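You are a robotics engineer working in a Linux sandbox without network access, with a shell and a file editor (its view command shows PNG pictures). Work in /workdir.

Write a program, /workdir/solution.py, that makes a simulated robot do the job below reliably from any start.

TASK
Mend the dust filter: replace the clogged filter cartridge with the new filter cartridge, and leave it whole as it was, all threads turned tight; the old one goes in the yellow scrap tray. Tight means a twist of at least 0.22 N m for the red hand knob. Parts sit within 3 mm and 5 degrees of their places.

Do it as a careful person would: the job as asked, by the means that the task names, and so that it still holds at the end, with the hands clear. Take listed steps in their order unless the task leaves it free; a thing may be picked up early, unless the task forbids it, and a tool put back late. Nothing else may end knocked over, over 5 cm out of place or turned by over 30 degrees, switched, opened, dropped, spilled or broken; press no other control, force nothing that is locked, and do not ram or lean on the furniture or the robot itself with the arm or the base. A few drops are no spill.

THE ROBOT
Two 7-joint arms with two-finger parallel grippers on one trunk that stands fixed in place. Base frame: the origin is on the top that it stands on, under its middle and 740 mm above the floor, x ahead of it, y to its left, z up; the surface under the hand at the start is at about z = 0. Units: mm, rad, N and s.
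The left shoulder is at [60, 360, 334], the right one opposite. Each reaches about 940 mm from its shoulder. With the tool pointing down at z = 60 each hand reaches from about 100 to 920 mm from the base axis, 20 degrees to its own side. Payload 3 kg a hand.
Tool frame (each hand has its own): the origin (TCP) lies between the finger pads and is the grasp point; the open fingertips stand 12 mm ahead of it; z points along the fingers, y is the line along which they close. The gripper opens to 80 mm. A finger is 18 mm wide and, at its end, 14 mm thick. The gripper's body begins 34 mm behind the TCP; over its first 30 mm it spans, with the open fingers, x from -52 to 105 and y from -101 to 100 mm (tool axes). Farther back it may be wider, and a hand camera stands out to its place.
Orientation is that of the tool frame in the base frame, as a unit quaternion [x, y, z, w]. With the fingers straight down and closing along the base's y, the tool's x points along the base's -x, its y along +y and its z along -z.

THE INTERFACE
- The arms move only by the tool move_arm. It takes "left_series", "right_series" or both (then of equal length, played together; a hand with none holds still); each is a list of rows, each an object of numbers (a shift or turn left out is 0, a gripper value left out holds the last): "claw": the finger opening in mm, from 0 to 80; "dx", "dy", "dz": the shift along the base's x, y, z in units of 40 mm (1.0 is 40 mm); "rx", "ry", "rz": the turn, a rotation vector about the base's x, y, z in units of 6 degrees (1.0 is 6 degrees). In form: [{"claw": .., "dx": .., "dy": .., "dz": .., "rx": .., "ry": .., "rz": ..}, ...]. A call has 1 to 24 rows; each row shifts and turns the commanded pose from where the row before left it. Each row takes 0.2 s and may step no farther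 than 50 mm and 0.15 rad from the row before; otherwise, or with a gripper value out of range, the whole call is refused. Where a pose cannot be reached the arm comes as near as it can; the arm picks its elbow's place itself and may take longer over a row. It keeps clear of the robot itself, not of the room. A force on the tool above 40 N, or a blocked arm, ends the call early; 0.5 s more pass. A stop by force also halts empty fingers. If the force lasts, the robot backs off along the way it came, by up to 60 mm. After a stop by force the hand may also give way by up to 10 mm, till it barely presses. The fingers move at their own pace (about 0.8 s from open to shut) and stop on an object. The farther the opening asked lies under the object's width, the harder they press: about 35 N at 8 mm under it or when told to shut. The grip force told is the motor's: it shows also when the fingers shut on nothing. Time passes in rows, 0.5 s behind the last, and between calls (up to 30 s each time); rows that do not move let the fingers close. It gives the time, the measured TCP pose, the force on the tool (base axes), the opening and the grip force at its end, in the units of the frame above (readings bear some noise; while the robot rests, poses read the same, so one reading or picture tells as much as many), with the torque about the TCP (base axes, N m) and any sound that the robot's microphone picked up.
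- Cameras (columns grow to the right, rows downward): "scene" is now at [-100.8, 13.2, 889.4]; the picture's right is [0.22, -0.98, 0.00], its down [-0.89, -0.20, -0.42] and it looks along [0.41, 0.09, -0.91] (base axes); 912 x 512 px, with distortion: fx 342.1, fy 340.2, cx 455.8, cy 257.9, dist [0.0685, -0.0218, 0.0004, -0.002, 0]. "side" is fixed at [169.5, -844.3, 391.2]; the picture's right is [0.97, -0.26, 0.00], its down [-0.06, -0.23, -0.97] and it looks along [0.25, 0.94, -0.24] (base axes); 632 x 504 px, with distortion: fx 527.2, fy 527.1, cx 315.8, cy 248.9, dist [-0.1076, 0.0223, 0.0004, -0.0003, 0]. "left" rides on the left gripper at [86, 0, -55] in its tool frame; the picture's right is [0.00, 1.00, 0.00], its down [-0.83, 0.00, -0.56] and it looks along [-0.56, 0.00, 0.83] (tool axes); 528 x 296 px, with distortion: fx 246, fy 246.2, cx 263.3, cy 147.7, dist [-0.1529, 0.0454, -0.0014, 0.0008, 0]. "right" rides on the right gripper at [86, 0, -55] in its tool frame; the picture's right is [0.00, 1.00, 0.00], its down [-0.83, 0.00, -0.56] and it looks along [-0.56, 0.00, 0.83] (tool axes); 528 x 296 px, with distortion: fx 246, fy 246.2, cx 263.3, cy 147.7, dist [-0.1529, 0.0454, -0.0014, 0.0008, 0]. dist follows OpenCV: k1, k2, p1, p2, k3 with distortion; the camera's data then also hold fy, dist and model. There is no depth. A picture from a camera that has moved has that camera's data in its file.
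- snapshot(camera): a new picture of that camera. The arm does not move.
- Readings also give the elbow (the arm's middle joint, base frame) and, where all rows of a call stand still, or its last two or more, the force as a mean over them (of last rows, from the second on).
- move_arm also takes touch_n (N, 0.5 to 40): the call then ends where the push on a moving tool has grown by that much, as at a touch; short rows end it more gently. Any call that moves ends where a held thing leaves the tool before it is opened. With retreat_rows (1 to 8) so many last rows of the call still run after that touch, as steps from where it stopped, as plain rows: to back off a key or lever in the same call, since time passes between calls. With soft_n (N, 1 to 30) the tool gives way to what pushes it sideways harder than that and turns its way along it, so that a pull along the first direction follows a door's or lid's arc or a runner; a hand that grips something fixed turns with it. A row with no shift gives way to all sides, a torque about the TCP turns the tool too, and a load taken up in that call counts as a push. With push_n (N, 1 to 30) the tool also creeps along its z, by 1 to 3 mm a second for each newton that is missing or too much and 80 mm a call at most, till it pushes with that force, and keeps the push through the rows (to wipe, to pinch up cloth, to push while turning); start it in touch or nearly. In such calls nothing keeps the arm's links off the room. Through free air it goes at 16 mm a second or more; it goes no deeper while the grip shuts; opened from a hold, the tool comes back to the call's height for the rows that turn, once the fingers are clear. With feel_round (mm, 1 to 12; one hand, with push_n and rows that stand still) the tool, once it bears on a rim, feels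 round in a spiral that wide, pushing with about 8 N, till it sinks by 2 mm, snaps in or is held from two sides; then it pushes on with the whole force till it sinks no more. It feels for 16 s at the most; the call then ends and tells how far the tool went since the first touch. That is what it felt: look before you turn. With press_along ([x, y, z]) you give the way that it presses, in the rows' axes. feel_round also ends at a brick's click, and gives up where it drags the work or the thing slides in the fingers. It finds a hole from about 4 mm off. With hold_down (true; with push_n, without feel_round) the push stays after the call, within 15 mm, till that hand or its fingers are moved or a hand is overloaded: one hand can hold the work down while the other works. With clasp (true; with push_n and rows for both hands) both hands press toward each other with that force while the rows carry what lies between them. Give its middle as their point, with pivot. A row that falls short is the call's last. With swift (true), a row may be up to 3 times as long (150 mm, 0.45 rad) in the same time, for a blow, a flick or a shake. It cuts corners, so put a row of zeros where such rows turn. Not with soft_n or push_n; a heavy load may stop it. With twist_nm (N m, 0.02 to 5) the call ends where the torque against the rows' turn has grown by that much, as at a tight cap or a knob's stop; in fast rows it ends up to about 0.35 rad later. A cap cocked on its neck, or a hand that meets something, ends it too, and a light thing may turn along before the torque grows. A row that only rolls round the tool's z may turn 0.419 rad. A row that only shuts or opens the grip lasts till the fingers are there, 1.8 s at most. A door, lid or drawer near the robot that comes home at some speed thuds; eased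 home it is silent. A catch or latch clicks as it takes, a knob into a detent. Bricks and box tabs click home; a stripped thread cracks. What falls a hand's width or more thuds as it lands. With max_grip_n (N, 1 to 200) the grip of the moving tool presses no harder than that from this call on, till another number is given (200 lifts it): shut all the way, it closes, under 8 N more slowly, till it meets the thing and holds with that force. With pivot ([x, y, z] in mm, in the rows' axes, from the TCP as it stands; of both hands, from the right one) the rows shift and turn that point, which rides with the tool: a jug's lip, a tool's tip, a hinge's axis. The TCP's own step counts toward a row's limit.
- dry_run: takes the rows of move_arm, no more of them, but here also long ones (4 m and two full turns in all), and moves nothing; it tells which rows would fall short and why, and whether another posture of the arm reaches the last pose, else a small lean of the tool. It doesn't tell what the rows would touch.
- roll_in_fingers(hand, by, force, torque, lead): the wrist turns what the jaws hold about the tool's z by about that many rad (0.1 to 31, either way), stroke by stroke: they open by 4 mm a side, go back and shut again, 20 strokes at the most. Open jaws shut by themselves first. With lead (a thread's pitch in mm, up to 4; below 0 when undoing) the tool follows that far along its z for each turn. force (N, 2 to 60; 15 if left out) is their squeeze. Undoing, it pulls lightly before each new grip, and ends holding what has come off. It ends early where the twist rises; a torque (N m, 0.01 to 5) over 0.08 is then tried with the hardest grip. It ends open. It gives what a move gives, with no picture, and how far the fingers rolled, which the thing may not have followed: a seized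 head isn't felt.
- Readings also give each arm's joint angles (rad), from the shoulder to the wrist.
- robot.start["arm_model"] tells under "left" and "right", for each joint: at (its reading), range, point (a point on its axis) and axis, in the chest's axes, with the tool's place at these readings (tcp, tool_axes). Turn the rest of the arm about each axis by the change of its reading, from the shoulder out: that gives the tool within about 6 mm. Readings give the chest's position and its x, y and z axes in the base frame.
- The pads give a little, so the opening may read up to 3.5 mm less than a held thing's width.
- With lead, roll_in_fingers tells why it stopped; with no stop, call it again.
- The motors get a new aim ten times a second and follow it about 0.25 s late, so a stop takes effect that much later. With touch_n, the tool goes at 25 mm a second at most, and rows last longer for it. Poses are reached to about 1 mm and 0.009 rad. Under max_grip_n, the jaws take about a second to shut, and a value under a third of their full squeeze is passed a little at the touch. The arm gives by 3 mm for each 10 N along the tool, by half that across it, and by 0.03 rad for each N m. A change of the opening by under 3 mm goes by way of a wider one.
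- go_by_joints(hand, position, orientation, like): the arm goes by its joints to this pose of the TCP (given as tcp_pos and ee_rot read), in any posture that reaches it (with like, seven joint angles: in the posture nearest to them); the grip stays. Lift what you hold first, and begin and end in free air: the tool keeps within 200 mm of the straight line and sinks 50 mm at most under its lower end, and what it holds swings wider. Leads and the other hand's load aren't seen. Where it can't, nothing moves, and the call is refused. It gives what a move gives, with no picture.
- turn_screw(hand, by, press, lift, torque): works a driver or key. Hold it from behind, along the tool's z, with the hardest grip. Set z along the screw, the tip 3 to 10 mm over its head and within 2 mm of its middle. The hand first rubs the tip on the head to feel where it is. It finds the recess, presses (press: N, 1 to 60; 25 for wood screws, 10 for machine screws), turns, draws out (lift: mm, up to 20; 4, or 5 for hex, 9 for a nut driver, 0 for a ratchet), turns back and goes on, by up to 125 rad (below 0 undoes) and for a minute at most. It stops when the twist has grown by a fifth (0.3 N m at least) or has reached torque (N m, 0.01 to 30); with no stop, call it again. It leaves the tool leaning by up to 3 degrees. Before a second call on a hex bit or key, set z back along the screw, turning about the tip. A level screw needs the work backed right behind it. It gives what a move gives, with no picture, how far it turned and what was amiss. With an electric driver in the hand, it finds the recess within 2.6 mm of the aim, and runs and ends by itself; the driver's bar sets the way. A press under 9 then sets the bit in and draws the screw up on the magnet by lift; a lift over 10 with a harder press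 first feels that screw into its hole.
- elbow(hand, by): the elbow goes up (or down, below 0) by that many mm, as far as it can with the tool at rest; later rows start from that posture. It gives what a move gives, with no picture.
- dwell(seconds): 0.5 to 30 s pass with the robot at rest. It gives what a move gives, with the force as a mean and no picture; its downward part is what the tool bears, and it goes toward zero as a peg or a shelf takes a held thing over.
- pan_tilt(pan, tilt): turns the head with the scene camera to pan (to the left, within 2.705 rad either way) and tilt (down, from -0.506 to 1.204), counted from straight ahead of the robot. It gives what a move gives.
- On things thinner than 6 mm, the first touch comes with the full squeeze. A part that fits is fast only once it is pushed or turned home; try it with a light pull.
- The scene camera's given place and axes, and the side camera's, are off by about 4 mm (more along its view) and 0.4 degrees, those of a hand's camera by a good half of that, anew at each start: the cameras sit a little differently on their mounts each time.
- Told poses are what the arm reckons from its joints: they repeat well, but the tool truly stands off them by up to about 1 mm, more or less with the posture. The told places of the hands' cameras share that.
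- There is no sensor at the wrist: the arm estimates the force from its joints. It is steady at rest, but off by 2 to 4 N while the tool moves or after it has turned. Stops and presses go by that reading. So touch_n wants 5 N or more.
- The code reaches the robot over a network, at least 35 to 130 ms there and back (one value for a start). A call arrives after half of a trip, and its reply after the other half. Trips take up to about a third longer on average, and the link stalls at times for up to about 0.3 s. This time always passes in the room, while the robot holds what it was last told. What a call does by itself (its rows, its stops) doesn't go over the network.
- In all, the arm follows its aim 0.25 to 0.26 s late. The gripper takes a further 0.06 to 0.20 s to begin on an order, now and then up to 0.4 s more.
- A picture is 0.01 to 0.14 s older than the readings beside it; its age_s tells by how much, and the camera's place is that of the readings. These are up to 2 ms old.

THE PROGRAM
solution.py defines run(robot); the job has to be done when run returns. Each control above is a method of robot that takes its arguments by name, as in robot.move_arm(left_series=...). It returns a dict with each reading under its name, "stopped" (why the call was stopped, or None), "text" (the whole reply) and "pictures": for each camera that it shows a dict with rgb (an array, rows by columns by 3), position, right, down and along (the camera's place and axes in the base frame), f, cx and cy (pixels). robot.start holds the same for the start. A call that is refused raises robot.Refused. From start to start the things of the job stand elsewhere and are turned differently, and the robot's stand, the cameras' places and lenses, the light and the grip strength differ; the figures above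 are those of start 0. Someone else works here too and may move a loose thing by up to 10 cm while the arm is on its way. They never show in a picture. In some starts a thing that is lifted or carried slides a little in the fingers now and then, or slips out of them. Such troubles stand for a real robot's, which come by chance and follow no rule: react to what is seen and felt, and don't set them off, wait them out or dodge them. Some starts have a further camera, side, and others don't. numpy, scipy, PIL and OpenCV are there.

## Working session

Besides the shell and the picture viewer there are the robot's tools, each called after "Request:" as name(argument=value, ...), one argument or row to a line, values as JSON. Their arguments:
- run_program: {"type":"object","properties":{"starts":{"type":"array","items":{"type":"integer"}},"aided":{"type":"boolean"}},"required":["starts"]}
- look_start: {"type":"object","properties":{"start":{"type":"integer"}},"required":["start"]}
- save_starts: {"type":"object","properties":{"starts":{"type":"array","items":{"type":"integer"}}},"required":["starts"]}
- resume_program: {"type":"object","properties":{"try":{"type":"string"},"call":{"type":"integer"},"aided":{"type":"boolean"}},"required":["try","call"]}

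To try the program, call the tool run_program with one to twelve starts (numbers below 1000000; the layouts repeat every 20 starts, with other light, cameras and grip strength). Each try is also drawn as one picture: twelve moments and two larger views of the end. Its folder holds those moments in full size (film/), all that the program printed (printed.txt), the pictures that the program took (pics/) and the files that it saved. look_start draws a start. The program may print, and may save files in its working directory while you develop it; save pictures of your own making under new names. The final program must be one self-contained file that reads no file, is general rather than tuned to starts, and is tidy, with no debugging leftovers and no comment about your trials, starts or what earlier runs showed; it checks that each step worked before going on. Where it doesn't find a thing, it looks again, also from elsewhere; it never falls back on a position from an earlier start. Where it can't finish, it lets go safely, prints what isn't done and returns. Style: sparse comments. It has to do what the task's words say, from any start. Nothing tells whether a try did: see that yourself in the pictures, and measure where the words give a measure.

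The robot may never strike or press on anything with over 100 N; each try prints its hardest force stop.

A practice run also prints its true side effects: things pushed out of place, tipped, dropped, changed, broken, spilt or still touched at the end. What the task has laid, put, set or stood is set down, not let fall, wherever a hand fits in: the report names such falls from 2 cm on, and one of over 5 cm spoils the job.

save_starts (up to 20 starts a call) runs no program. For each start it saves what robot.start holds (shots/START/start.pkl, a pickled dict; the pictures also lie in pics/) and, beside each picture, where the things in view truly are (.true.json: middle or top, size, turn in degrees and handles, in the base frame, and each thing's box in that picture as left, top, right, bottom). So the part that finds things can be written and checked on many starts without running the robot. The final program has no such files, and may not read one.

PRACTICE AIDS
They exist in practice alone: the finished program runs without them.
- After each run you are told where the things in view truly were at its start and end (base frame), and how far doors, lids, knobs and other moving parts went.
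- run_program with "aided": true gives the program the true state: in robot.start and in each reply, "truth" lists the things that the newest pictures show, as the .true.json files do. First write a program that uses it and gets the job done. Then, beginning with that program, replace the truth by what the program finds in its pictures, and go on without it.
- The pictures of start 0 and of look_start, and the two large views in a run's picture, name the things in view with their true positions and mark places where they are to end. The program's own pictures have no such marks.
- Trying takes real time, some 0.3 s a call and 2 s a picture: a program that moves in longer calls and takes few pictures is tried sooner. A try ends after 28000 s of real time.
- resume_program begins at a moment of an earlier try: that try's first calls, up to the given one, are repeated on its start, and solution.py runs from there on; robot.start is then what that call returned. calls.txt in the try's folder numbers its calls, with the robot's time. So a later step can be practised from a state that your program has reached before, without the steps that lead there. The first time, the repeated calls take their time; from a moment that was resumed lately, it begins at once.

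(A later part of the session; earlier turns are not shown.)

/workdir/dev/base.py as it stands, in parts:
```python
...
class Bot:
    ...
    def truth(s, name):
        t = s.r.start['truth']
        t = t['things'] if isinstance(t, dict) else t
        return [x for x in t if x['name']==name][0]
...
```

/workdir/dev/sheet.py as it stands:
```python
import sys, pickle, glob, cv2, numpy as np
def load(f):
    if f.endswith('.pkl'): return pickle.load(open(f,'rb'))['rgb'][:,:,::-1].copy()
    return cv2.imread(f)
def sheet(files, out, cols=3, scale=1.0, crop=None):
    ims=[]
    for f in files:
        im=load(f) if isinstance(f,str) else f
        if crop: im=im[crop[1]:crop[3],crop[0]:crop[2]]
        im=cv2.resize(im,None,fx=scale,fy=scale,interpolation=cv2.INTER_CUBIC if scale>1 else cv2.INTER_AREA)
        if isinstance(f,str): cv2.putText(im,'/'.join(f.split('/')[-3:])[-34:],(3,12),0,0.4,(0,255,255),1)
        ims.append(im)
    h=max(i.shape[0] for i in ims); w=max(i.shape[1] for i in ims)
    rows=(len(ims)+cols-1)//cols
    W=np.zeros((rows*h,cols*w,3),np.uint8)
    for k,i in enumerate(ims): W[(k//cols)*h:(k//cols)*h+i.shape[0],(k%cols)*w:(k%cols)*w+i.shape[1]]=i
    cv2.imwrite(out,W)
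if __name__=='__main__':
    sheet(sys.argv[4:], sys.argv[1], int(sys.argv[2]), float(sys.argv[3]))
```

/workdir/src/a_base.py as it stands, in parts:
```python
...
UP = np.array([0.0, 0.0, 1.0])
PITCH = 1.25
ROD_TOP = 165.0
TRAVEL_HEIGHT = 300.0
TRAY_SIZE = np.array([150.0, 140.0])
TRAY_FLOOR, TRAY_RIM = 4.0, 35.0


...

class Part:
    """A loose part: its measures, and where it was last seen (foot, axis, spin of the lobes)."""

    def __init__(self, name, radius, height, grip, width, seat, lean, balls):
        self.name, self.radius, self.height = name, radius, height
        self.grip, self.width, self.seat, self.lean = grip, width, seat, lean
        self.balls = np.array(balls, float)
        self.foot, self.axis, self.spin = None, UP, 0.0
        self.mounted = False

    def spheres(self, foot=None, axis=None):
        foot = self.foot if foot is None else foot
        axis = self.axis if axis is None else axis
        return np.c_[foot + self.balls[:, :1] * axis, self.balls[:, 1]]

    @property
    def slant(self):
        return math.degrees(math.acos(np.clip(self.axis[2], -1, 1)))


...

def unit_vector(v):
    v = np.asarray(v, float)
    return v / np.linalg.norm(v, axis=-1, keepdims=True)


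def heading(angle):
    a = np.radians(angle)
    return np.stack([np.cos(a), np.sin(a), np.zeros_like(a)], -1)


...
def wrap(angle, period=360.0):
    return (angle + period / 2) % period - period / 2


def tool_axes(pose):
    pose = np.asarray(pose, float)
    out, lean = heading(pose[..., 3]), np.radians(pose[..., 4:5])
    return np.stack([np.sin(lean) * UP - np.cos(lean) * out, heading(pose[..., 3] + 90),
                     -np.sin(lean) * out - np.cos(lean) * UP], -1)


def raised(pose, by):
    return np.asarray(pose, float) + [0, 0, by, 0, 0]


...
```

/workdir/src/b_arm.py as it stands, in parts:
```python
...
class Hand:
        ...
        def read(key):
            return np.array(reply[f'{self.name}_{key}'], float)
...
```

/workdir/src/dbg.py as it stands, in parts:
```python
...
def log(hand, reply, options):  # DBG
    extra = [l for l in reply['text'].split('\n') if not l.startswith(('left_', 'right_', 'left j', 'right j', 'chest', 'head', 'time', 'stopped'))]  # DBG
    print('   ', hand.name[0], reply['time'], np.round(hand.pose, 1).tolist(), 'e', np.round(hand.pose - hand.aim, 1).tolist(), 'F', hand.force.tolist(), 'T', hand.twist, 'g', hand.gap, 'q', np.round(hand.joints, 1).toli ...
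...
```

```bash
cd /workdir; python3 - <<'E'
import pickle,glob
for f in sorted(glob.glob('runs/020_start30/s*.pkl')):
    d=pickle.load(open(f,'rb')); print(f[-8:], d['cam'], d['tag'], None if d['state'] is None else [round(x) for x in d['state'][0]], end=' | ')
d=pickle.load(open('runs/020_start30/s003.pkl','rb'))
print()
for t in d['truth']: print(t)
E
python3 dev/sheet.py v/a.png 3 1 runs/020_start30/s00[124567].pkl runs/020_start30/s00[89].pkl runs/020_start30/s01[0-3].pkl
```

```text
s001.pkl right survey [329, -200, 400, 0, 34] | s002.pkl left survey [330, 200, 400, 0, 34] | s003.pkl scene survey None | s004.pkl right calib [226, -38, 236, 198, 0] | s005.pkl right calib [226, -38, 201, 107, 0] | s006.pkl right calib [227, -38, 201, 17, 0] | s007.pkl right gripped knob [228, -38, 164, 18, 0] | s008.pkl right held knob [126, 122, 196, 102, 0] | s009.pkl right approach bowl [232, -26, 220, 63, 30] | s010.pkl right gripped bowl [227, -38, 148, 63, 30] | s011.pkl right held bowl [126, 43, 287, 61, 30] | s012.pkl left approach clogged cartridge [244, -51, 168, -37, 55] | s013.pkl left gripped clogged cartridge [227, -38, 105, -37, 55] | s014.pkl left held clogged cartridge [296, 261, 244, -103, 55] | s015.pkl left released clogged cartridge [296, 261, 113, -103, 55] | s016.pkl right approach new cartridge [119, -103, 128, -8, 56] | s017.pkl right gripped new cartridge [96, -99, 64, -8, 55] | s018.pkl right held new cartridge [227, -38, 244, 13, 55] | s019.pkl right released new cartridge [227, -38, 148, 13, 55] | s020.pkl right approach bowl [133, 54, 179, 61, 30] | s021.pkl right gripped bowl [126, 42, 108, 61, 30] | s022.pkl right slipped bowl [126, 42, 207, 61, 30] | s023.pkl right slipped bowl [330, -200, 399, 0, 34] | s024.pkl scene slipped bowl None | s025.pkl right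 approach bowl [130, 52, 180, 61, 30] | s026.pkl right gripped bowl [123, 42, 108, 61, 30] | s027.pkl right held bowl [228, -38, 287, 63, 30] | s028.pkl right released bowl [227, -38, 192, 63, 30] | s029.pkl right approach knob [128, 122, 72, 102, 0] | s030.pkl right gripped knob [128, 127, 16, 119, 0] | s031.pkl right slipped knob [128, 127, 133, 119, -1] | s032.pkl right slipped knob [330, -199, 400, 0, 34] | s033.pkl scene slipped knob None | s034.pkl right slipped knob [134, 115, 170, -59, 34] | s035.pkl right slipped knob [134, 114, 170, -29, 34] | s036.pkl right slipped knob [134, 115, 171, -9, 34] | 
{'name': 'new filter cartridge', 'centre': [97.0, -99.0, 38.0], 'size': [56.0, 56.0, 75.0], 'yaw': 117.0, 'tilt': 0, 'foot_top_z': [0.0, 75.0]}
{'name': 'filter bowl', 'centre': [227.0, -38.0, 94.0], 'size': [80.0, 80.0, 108.0], 'yaw': -90.0, 'tilt': 0, 'foot_top_z': [40.0, 148.0]}
{'name': 'red hand knob', 'centre': [227.0, -39.0, 160.0], 'size': [40.0, 43.0, 24.0], 'yaw': -90.0, 'tilt': 0, 'foot_top_z': [148.0, 172.0]}
{'name': 'clogged filter cartridge', 'centre': [227.0, -38.0, 78.0], 'size': [56.0, 56.0, 75.0], 'yaw': -90.0, 'tilt': 0, 'foot_top_z': [40.0, 115.0]}
{'name': 'tray', 'top': [296.0, 261.0, 4.0], 'size': [144.0, 134.0], 'yaw': -75.0}
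{'name': 'leaflet', 'centre': [495.0, -80.0, 133.0], 'size': [420.0, 193.0, 265.0], 'yaw': -89.0, 'tilt': 0, 'foot_top_z': [0.0, 265.0]}
{'name': 'yellow scrap tray', 'centre': [296.0, 261.0, 18.0], 'size': [150.0, 140.0, 35.0], 'yaw': -75.0, 'tilt': 0, 'foot_top_z': [0.0, 35.0]}
```

View /workdir/v/a.png

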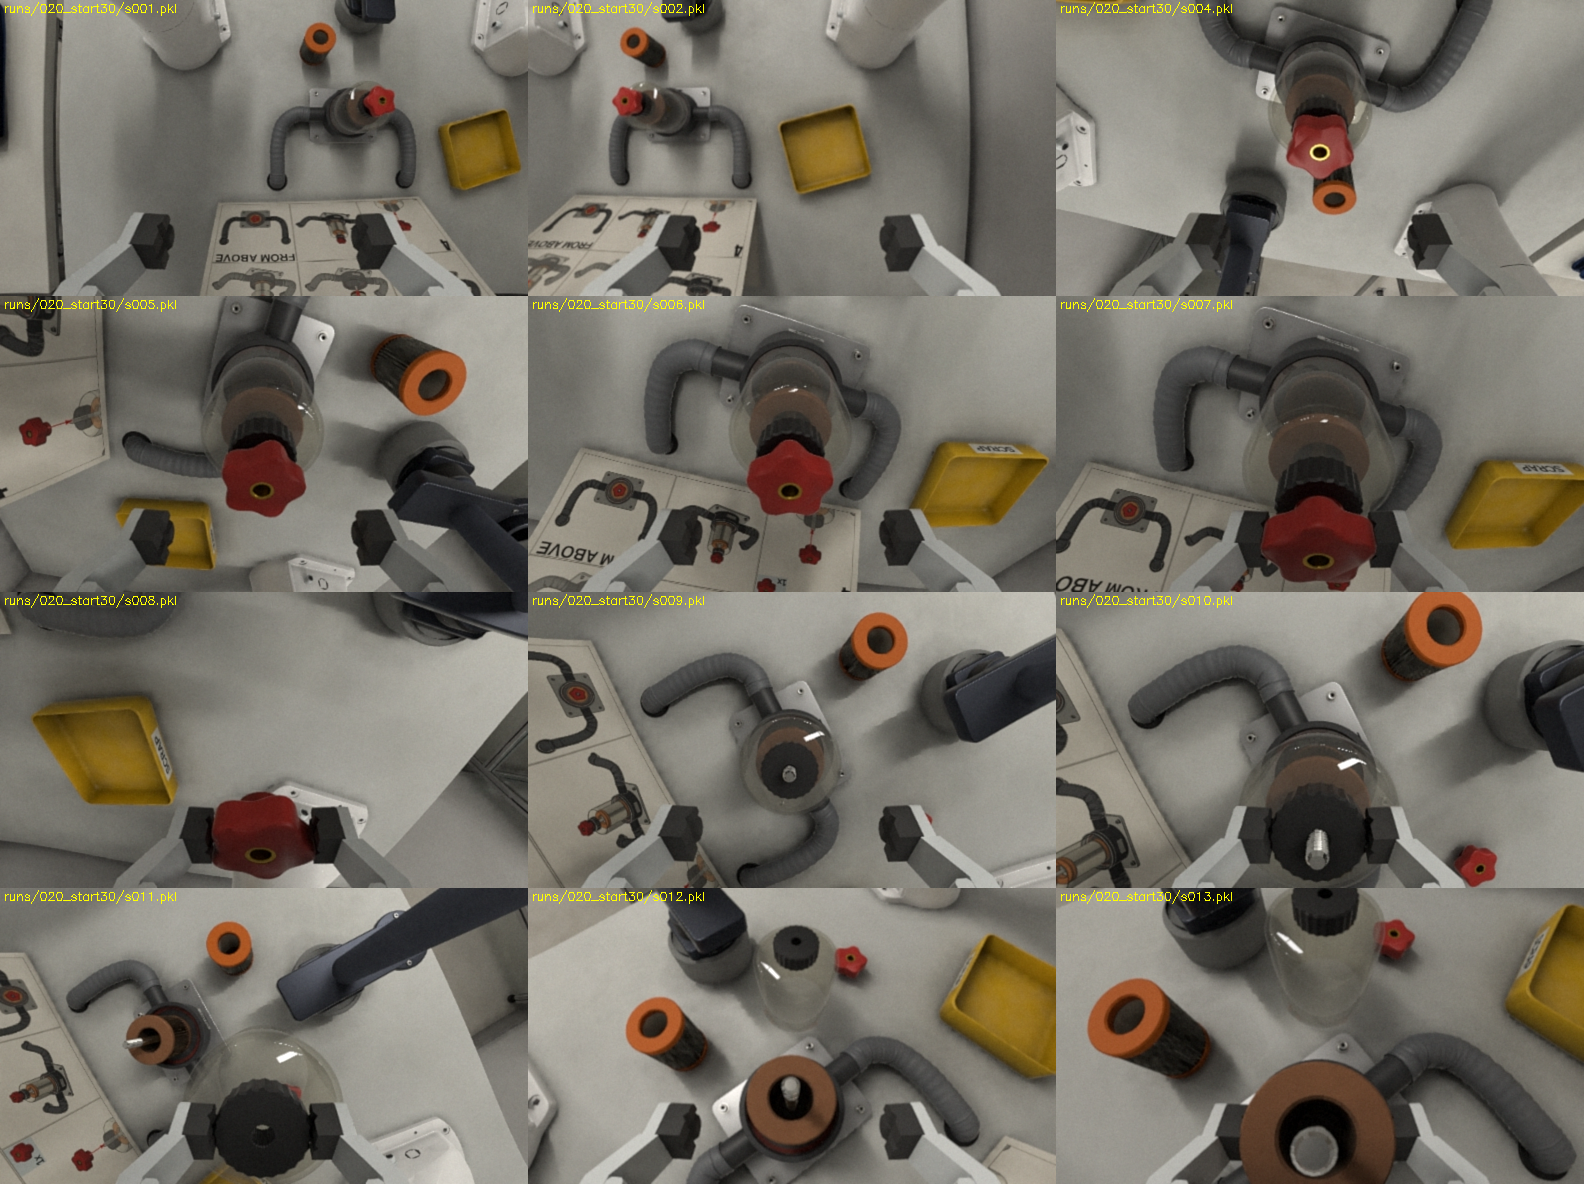

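```bash
cd /workdir; python3 dev/sheet.py v/a.png 3 1 runs/020_start30/s01[4689].pkl runs/020_start30/s02[0239].pkl runs/020_start30/s03[0246].pkl; python3 dev/sheet.py v/b.png 2 0.85 runs/020_start30/s003.pkl runs/020_start30/s024.pkl runs/020_start30/s033.pkl runs/020_start22/s003.pkl
```

```text
(no output)
```

View /workdir/v/a.png

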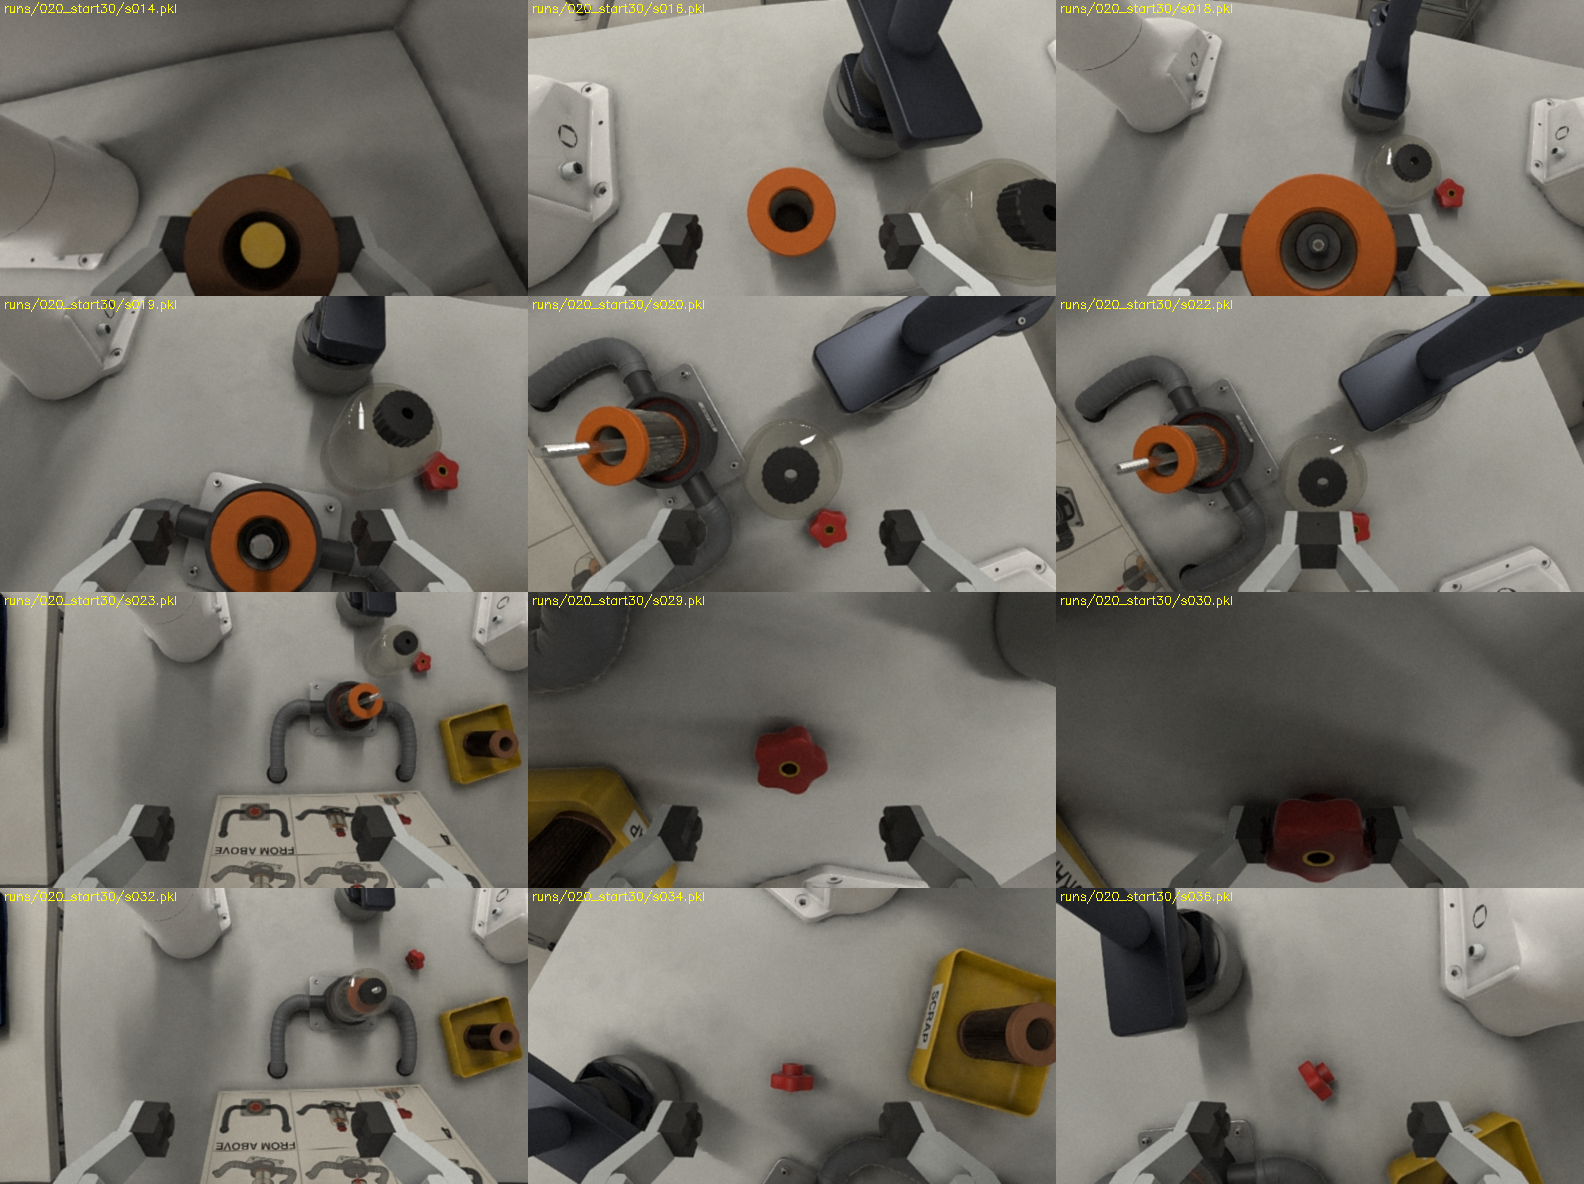

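View /workdir/v/b.png

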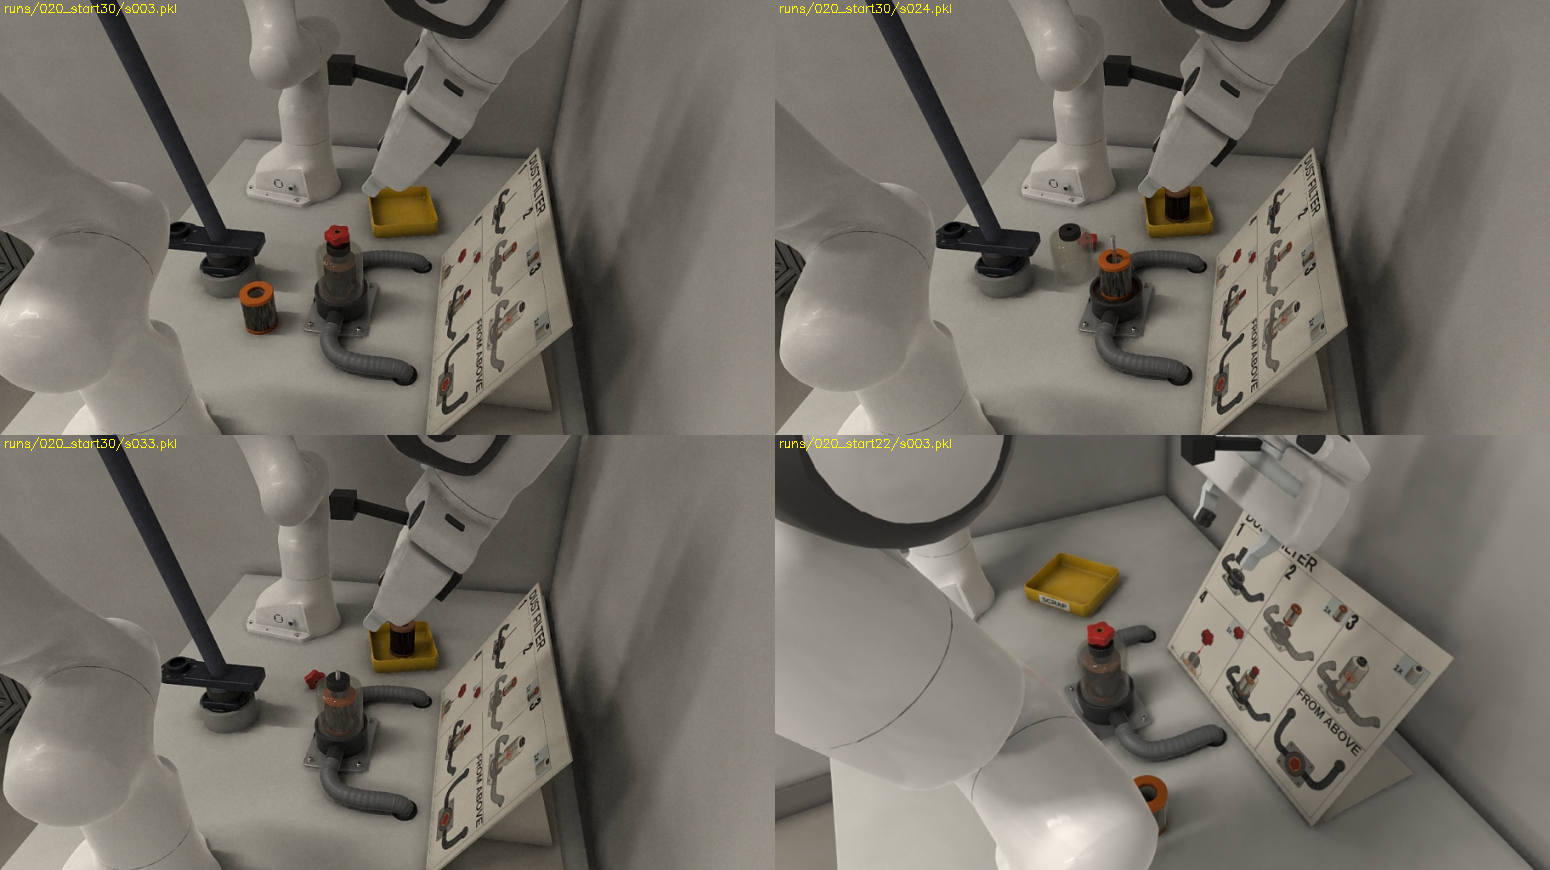

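```bash
cd /workdir; cp -r src /workdir/dev/src_stub_backup
python3 - <<'E'
import re
s=open('/workdir/src/a_base.py').read()
a=s.index('class Part:'); b=s.index('def unit_vector')
s=s[:a]+s[b:]
s=s.replace("""TRAY_SIZE = np.array([150.0, 140.0])
TRAY_FLOOR, TRAY_RIM = 4.0, 35.0
""","""TRAY_SIZE = np.array([150.0, 140.0])
TRAY_FLOOR, TRAY_RIM = 4.0, 35.0
""")
s=s.replace("""def tool_axes(pose):""","""def ramp(value, zero, one):
    return np.clip((value - zero) / (one - zero), 0, 1)


def apart(a, b):
    \"\"\"The distance between points as seen from above.\"\"\"
    return np.linalg.norm(np.asarray(a)[..., :2] - np.asarray(b)[..., :2], axis=-1)


def tool_axes(pose):""")
open('/workdir/src/a_base.py','w').write(s)
E
cat > src/a_things.py <<'E'
def disc(radius, centre=(0, 0)):
    return radius * heading(np.arange(0, 360, 15 if radius > 12 else 30))[:, :2] + centre


class Thing:
    """Something to be found in pictures, drawn as prisms (outline, from, to, coloured or not).

    Its pose is (x, y, z of its middle, spin, slant, roll): the axis slants toward the bearing spin.
    A stance is the (z, slant, roll) in which it can rest on the table.
    """

    def __init__(self, name, colour, height, prisms, stances, period=0):
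        self.name, self.colour, self.height = name, colour, height
        self.stances, self.period = [(height / 2, 0, 0)] + stances, period
        solids = [np.array([(x, y, z - height / 2) for x, y in outline for z in ends]) for outline, *ends, _ in prisms]
        self.points, self.cuts = np.vstack(solids), np.cumsum([0] + [len(s) for s in solids])
        self.levels = np.array([s[:, 2].mean() for s in solids])
        self.coloured = [prism[3] for prism in prisms]
        self.pose = None

    def stand(self, foot, spin=0.0):
        self.pose = np.r_[foot + self.height / 2 * UP, spin, 0, 0]

    @property
    def axis(self):
        return body_axes(self.pose)[:, 2]

    @property
    def foot(self):
        return self.pose[:3] - self.height / 2 * self.axis

    @property
    def spin(self):
        return self.pose[3]

    @property
    def slant(self):
        return self.pose[4]


class Part(Thing):
    """A part of the filter: gripped `grip` above its foot, which belongs `seat` above the table."""

    def __init__(self, *looks, grip, width, seat, lean, balls):
        super().__init__(*looks)
        self.grip, self.width, self.seat, self.lean = grip, width, seat, lean
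        self.balls = np.array(balls, float)
        self.mounted = False

    def spheres(self, foot, axis=UP):
        return np.c_[foot + self.balls[:, :1] * axis, self.balls[:, 1]]


def make_things():
    lobes = [(disc(7.5, centre[:2]), 10.5, 23.5, True) for centre in 14.3 * heading(np.arange(0, 360, 72))]
    knob = Part('knob', 'red', 24,
                [(disc(10.5), 0, 10, True), (disc(17.3), 10, 24, True), *lobes,
                 (disc(4.5), 0, 0, False), (disc(6.2), 24, 24, False)],
                [(16, 44, 36), (19, 90, 36), (12, 180, 0)], 72,
                grip=16, width=41, seat=148, lean=0, balls=[(14, 23)])
    bowl = Part('bowl', 'dark', 108, [(disc(19.7), 92, 108, True)], [(40, 90, 0)],
                grip=108, width=39.6, seat=40, lean=30, balls=[(22, 44), (62, 44), (96, 23)])
    old, new = (Part(name, colour, 75,
                     [(disc(28), 0, 8, True), (disc(26), 8, 67, False), (disc(28), 67, 75, True),
                      (disc(14), 0, 0, False), (disc(14), 75, 75, False)], [(28, 90, 0)],
                     grip=64, width=55, seat=40, lean=55, balls=[(18, 32), (38, 30), (57, 32)])
                for name, colour in (('clogged cartridge', 'brown'), ('new cartridge', 'orange')))
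    tray = Thing('tray', 'yellow', TRAY_RIM, [(SQUARE * TRAY_SIZE / 2, 0, TRAY_RIM, True)], [], 180)
    return knob, bowl, old, new, tray


E
python3 - <<'E'
s=open('/workdir/src/a_base.py').read()
s=s.replace("PITCH = 1.25\n","SQUARE = np.array([(1, 1), (-1, 1), (-1, -1), (1, -1)])\nPITCH = 1.25\n")
s=s.replace("def raised(pose, by):","""def body_axes(pose):
    return Rotation.from_euler('ZYZ', pose[3:], degrees=True).as_matrix()


def raised(pose, by):""")
open('/workdir/src/a_base.py','w').write(s)
E
cat > src/c_cam.py <<'E'
class View:
    """A picture with its lens and pose, and how much each pixel has of each colour."""

    FINGER = [(x, y, z) for x in (-11, 11) for y, z in ((0, 13), (16, 13), (0, -14), (6, -40), (42, -40))]

    def __init__(self, picture, hand=None):
        self.told = (np.array(picture['position'], float),
                     np.array([picture['right'], picture['down'], picture['along']], float))
        self.focal = np.array([picture['f'], picture.get('fy', picture['f'])], float)
        self.centre = np.array([picture['cx'], picture['cy']], float)
        self.dist = np.array(picture.get('dist', [0] * 5), float)
        self.correct(hand.camera_error if hand else np.zeros(6))
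        self.shades = self.split_colours(np.asarray(picture['rgb'], np.float32))
        self.open = np.ones(self.shades['red'].shape, np.float32)
        for side in (-1, 1) if hand else ():
            finger = (self.FINGER + np.array([0, hand.gap / 2, 0])) * (1, side, 1)
            fill(self.open, self.pixels(hand.pose[:3] + finger @ hand.axes.T), 0)

    @staticmethod
    def split_colours(rgb):
        bright = rgb.max(2)
        grey = (np.ptp(rgb, axis=2) < 0.25 * bright) & (bright >= np.median(bright))
        white = np.median(rgb[grey], 0) if grey.any() else bright.mean()
        hue, saturation, value = cv2.split(cv2.cvtColor(rgb / white, cv2.COLOR_RGB2HSV))

        def near(wanted, width):
            return ramp(np.abs(wrap(hue - wanted)), width + 4, width - 4)
        caps = near(22, 11) * ramp(value, 0.12, 0.25)
        return {'red': near(-4, 16) * ramp(saturation, 0.15, 0.4),
                'orange': caps * ramp(saturation, 0.3, 0.65),
                'brown': caps * ramp(saturation, 0.15, 0.4),
                'yellow': near(46, 12) * ramp(saturation, 0.3, 0.6),
                'dark': ramp(np.log(value + 0.01), -0.2, -1.6) * ramp(saturation, 0.5, 0.25)}

    def correct(self, error):
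        """Take the camera to sit shifted (mm) and turned (degrees) in its own axes."""
        origin, frame = self.told
        self.origin = origin + error[:3] @ frame
        self.frame = Rotation.from_rotvec(error[3:], degrees=True).as_matrix() @ frame

    def pixels(self, points):
        q = (points - self.origin) @ self.frame.T
        depth = np.maximum(q[..., 2], 1.0)
        x, y = np.clip(q[..., 0] / depth, -2, 2), np.clip(q[..., 1] / depth, -2, 2)
        k1, k2, p1, p2, k3 = self.dist
        r = np.minimum(x * x + y * y, 3.0)
        gain = 1 + r * (k1 + r * (k2 + r * k3))
        bent = [x * gain + 2 * p1 * x * y + p2 * (r + 2 * x * x), y * gain + p1 * (r + 2 * y * y) + 2 * p2 * x * y]
        return np.stack(bent, -1) * self.focal + self.centre

    def sample(self, image, points):
        """The image's values at a grid of points."""
        return cv2.remap(image, self.pixels(points).astype(np.float32), None, cv2.INTER_LINEAR)

    def match(self, thing, pose):
        """How well the thing's colour fills its outline and ends there, and how much of that is in view."""
        axes = body_axes(pose)
        pixels = self.pixels(pose[:3] + thing.points @ axes.T)
        blur = int(np.clip(14 * self.focal[0] / np.linalg.norm(pose[:3] - self.origin), 7, 21)) | 1
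        low, high = np.int32(pixels.min(0)) - blur, np.int32(pixels.max(0)) + blur
        start, end = np.maximum(low, 0), np.minimum(high, self.open.shape[::-1])
        if (end <= start).any():
            return 0.0, 0.0
        drawn = np.zeros((high - low)[::-1], np.float32)
        for i in np.argsort(-np.abs(thing.levels - (self.origin - pose[:3]) @ axes[:, 2])):
            fill(drawn, pixels[thing.cuts[i]:thing.cuts[i + 1]] - low, thing.coloured[i])
        edge = drawn - cv2.blur(drawn, (blur, blur))
        window, patch = (np.s_[a[1]:b[1], a[0]:b[0]] for a, b in ((start, end), (start - low, end - low)))
        inner, outer = (np.maximum(sign * edge[patch], 0) * self.open[window] for sign in (1, -1))
        shade, seen = self.shades[thing.colour][window], min(inner.sum(), outer.sum())
        if seen < 1:
            return 0.0, 0.0
        contrast = (inner * shade).sum() / inner.sum() - (outer * shade).sum() / outer.sum()
        return float(contrast), float(2 * seen / np.abs(edge).sum())


def fill(image, pixels, value):
    cv2.fillConvexPoly(image, cv2.convexHull(np.int32(np.round(pixels * 16))), float(value), cv2.LINE_8, 4)


E
cat > src/d_vision.py <<'E'
def likeness(thing, pose, views):
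    """How well the views, by how much they show of it, bear out the thing at this pose (0 to 1)."""
    contrast, share = np.array([view.match(thing, pose) for view in views]).T
    return contrast @ share / max(share.sum(), 0.5)


def refine(thing, pose, views, free, reach=4.0):
    """The best pose nearby, changing only the `free` figures, and its likeness."""
    steps = np.eye(6)[list(free)] * reach * (1, 1, 1, 3, 3, 3)
    for size in (1.0, 0.25):
        simplex = size * np.vstack([np.zeros(len(free)), np.eye(len(free))])
        best = minimize(lambda x: -likeness(thing, pose + x @ steps, views), simplex[0], method='Nelder-Mead',
                        options=dict(initial_simplex=simplex, xatol=0.02, fatol=1e-3, maxfev=40 * len(free)))
        pose = pose + best.x @ steps
    return pose, -best.fun


E
cat > dev/vt.py <<'E'
"""offline vision helpers"""
import sys, glob, pickle, subprocess, types, time
import numpy as np, cv2
src=''.join(open(f).read() for f in sorted(glob.glob('/workdir/src/[a-e]_*.py')))
exec(compile(src,'src','exec'))
from sheet import sheet
NAMES = {'knob': 'red hand knob', 'bowl': 'filter bowl', 'clogged cartridge': 'clogged filter cartridge', 'new cartridge': 'new filter cartridge','tray':'yellow scrap tray'}
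def load(f, err=None):
    d=pickle.load(open(f,'rb'))
    h=None
    if d.get('state') is not None:
        pose,axes,gap,e=d['state']; h=types.SimpleNamespace(pose=pose,axes=axes,gap=gap,camera_error=e if err is None else err)
    v=View(d,h); v.d=d; v.hand=h; v.f=f; v.truth={t['name']:t for t in d['truth']}
    return v
def tpose(v,thing):
    t=v.truth.get(NAMES[thing.name])
    if t is None: return None
    c=np.array(t['centre'],float); c[2]=np.mean(t['foot_top_z'])
    if thing.name=='knob' and t['tilt']<8: c+=1.0*heading(t['yaw']+180.)
    return np.r_[c,t['yaw'],t['tilt'],0]
def overlay(v,things,scale=2,colour=None):
    im=v.d['rgb'][:,:,::-1].copy()
    if colour: im=np.dstack([(v.shades[colour]*255).astype(np.uint8)]*3)
    im=(im*(0.6+0.4*v.open[...,None])).astype(np.uint8)
    im=cv2.resize(im,None,fx=scale,fy=scale,interpolation=cv2.INTER_CUBIC)
    for thing,pose in things:
        axes=body_axes(pose); px=(v.pixels(pose[:3]+thing.points@axes.T)+0.5)*scale-0.5
        drawn=np.zeros(im.shape[:2],np.float32)
        for i in np.argsort(-np.abs(thing.levels-(v.origin-pose[:3])@axes[:,2])): fill(drawn,px[thing.cuts[i]:thing.cuts[i+1]],thing.coloured[i])
        cs,_=cv2.findContours(drawn.astype(np.uint8),cv2.RETR_LIST,cv2.CHAIN_APPROX_NONE)
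        cv2.drawContours(im,cs,-1,(0,255,0),1)
    cv2.putText(im,v.f[-22:],(3,12),0,0.4,(0,255,255),1)
    return im
def runs(pat='0[12][089]_*'): return sorted(glob.glob('/workdir/runs/'+pat))
knob,bowl,old,new,tray=make_things()
BY={t.name:t for t in (knob,bowl,old,new,tray)}
E
cat > dev/v1.py <<'E'
from vt import *
ims=[]
for n,th in ((5,knob),(7,knob),(29,knob),(9,bowl),(10,bowl),(20,bowl),(12,old),(16,new),(18,new),(22,bowl)):
    v=load('/workdir/runs/020_start30/s%03d.pkl'%n); p=tpose(v,th)
    t=time.time(); q,s=refine(th,p,[v],(0,1,3) if th is knob else (0,1)); print(n,th.name,np.round(q-p,1),round(s,2),round(time.time()-t,2))
    ims.append(overlay(v,[(th,q)])[150:,200:860])
sheet(ims,'/workdir/v/a.png',3,0.8)
E
cd dev; python3 v1.py
```

```text
5 knob [ 1.1 -0.6  0.  -2.7  0.   0. ] 0.74 0.03
7 knob [-1.  -0.6  0.   2.6  0.   0. ] 0.51 0.04
29 knob [ 0.8 -0.5  0.  -0.4  0.   0. ] 0.78 0.03
9 bowl [ 0.5 -0.7  0.   0.   0.   0. ] 0.41 0.01
10 bowl [-0.3 -1.7  0.   0.   0.   0. ] 0.38 0.01
20 bowl [ 1.  -0.7  0.   0.   0.   0. ] 0.53 0.01
12 clogged cartridge [ 0.4 -0.3  0.   0.   0.   0. ] 0.81 0.03
16 new cartridge [-1.   0.5  0.   0.   0.   0. ] 0.67 0.02
18 new cartridge [0.7 0.6 0.  0.  0.  0. ] 0.62 0.03
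22 bowl [2.1 1.7 0.  0.  0.  0. ] 0.54 0.01
```

View /workdir/v/a.png

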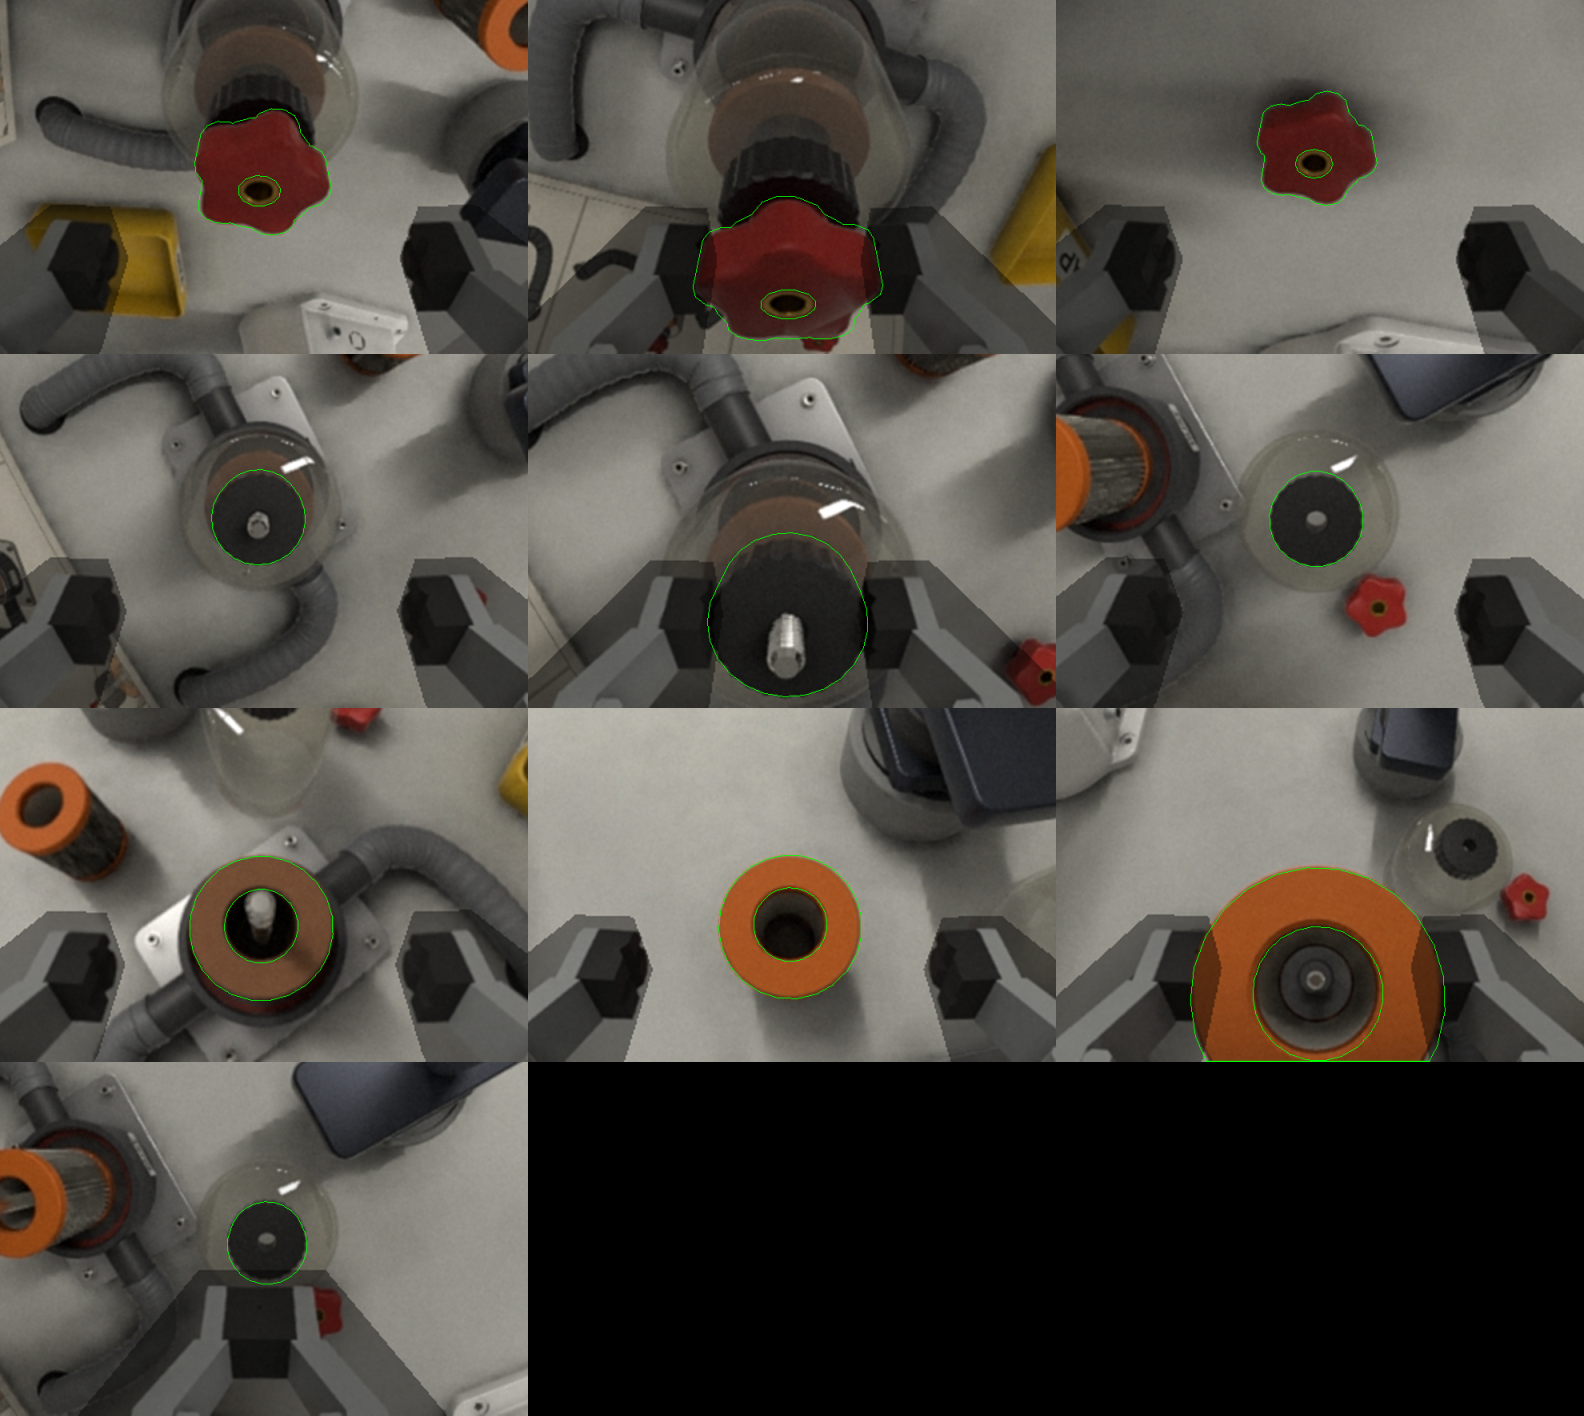

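```bash
cd /workdir; python3 - <<'E'
s=open('src/c_cam.py').read()
s=s.replace("""        drawn = np.zeros((high - low)[::-1], np.float32)
        for i in np.argsort(-np.abs(thing.levels - (self.origin - pose[:3]) @ axes[:, 2])):
            fill(drawn, pixels[thing.cuts[i]:thing.cuts[i + 1]] - low, thing.coloured[i])
""","""        drawn = np.zeros(4 * (high - low)[::-1], np.uint8)
        for i in np.argsort(-np.abs(thing.levels - (self.origin - pose[:3]) @ axes[:, 2])):
            fill(drawn, 4 * (pixels[thing.cuts[i]:thing.cuts[i + 1]] - low) + 1.5, 255 * thing.coloured[i])
        drawn = cv2.resize(drawn, None, fx=0.25, fy=0.25, interpolation=cv2.INTER_AREA).astype(np.float32) / 255
""")
s=s.replace("""        if (end <= start).any():
            return 0.0, 0.0
""","""        if (end <= start).any() or (high - low).max() > 450:
            return 0.0, 0.0
""")
s=s.replace("""        return {'red': near(-4, 16) * ramp(saturation, 0.15, 0.4),
""","""        red = near(-4, 16) * ramp(saturation, 0.15, 0.4)
        return {'red': red, 'not red': 1 - red,
""")
open('src/c_cam.py','w').write(s)
E
cat > dev/v2.py <<'E'
from vt import *
ring=Thing('ring','not red',24,[(disc(6.2),24,24,True)],[])
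def calib(views,pose,mode):
    marks=[];qs=[]
    for v in views:
        v.correct(np.zeros(6))
        p,s=refine(knob,pose,[v],(0,1,3))
        if mode: p,s=refine(ring,p,[v],(0,1),1.0)
        marks.append(v.pixels(p[:3]+12*UP)); qs.append(s)
    def res(x):
        out=[]
        for v,m in zip(views,marks):
            v.correct(x[3:]); out+=list((v.pixels(pose[:3]+12*UP+x[:3])-m)/0.4)
        return np.r_[out,x/(10,10,0.6,2,2,2,.25,.25,.25)]
    r=least_squares(res,np.zeros(9)); return r.x,r.fun[:-9]*0.4,qs
if __name__=='__main__':
  for mode in (0,1):
    E={}
    for run in runs():
        vs=[load(f) for f in sorted(glob.glob(run+'/s*.pkl'))]
        cv=[v for v in vs if v.d['tag']=='calib']
        if len(cv)<3: continue
        p=tpose(cv[0],bowl); p[2]=160; p[3]=-90
        x,r,qs=calib(cv,p,mode)
        print(run[-11:],cv[0].d['cam'][0],np.round(x,1),'res',np.round(np.abs(r).max(),2),np.round(qs,2))
        E.setdefault('unit',[]).append(x[:2])
        for v in vs:
            if v.d['cam']!=cv[0].d['cam'] or not v.d['tag'].startswith('approach'): continue
            th=BY[v.d['tag'][9:]]; v.correct(x[3:]); p=tpose(v,th)
            if p is None or p[4]>5: continue
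            q,s=refine(th,p,[v],(0,1,3) if th is knob else (0,1))
            if th is knob and mode: q,_=refine(ring,q,[v],(0,1),1.0)
            d=q[:3]-p[:3]; y=v.hand.pose[3]
            E.setdefault(th.name+(' m' if p[2]>70 and th is not knob else ''),[]).append((d@heading(y),d@heading(y+90),s))
    for k,e in E.items(): print(k,len(e),'mean',np.round(np.mean(e,0),2),'sd',np.round(np.std(e,0),2),'min',np.round(np.min(e,0),2),'max',np.round(np.max(e,0),2))
E
cd dev; time python3 v2.py
```

```text
Traceback (most recent call last):
  File "/workdir/dev/v2.py", line 20, in <module>
    vs=[load(f) for f in sorted(glob.glob(run+'/s*.pkl'))]
        ~~~~^^^
  File "/workdir/dev/vt.py", line 12, in load
    pose,axes,gap,e=d['state']; h=types.SimpleNamespace(pose=pose,axes=axes,gap=gap,camera_error=e if err is None else err)
    ^^^^^^^^^^^^^^^
ValueError: too many values to unpack (expected 4)

real	0m0.456s
user	0m0.601s
sys	0m0.051s
```

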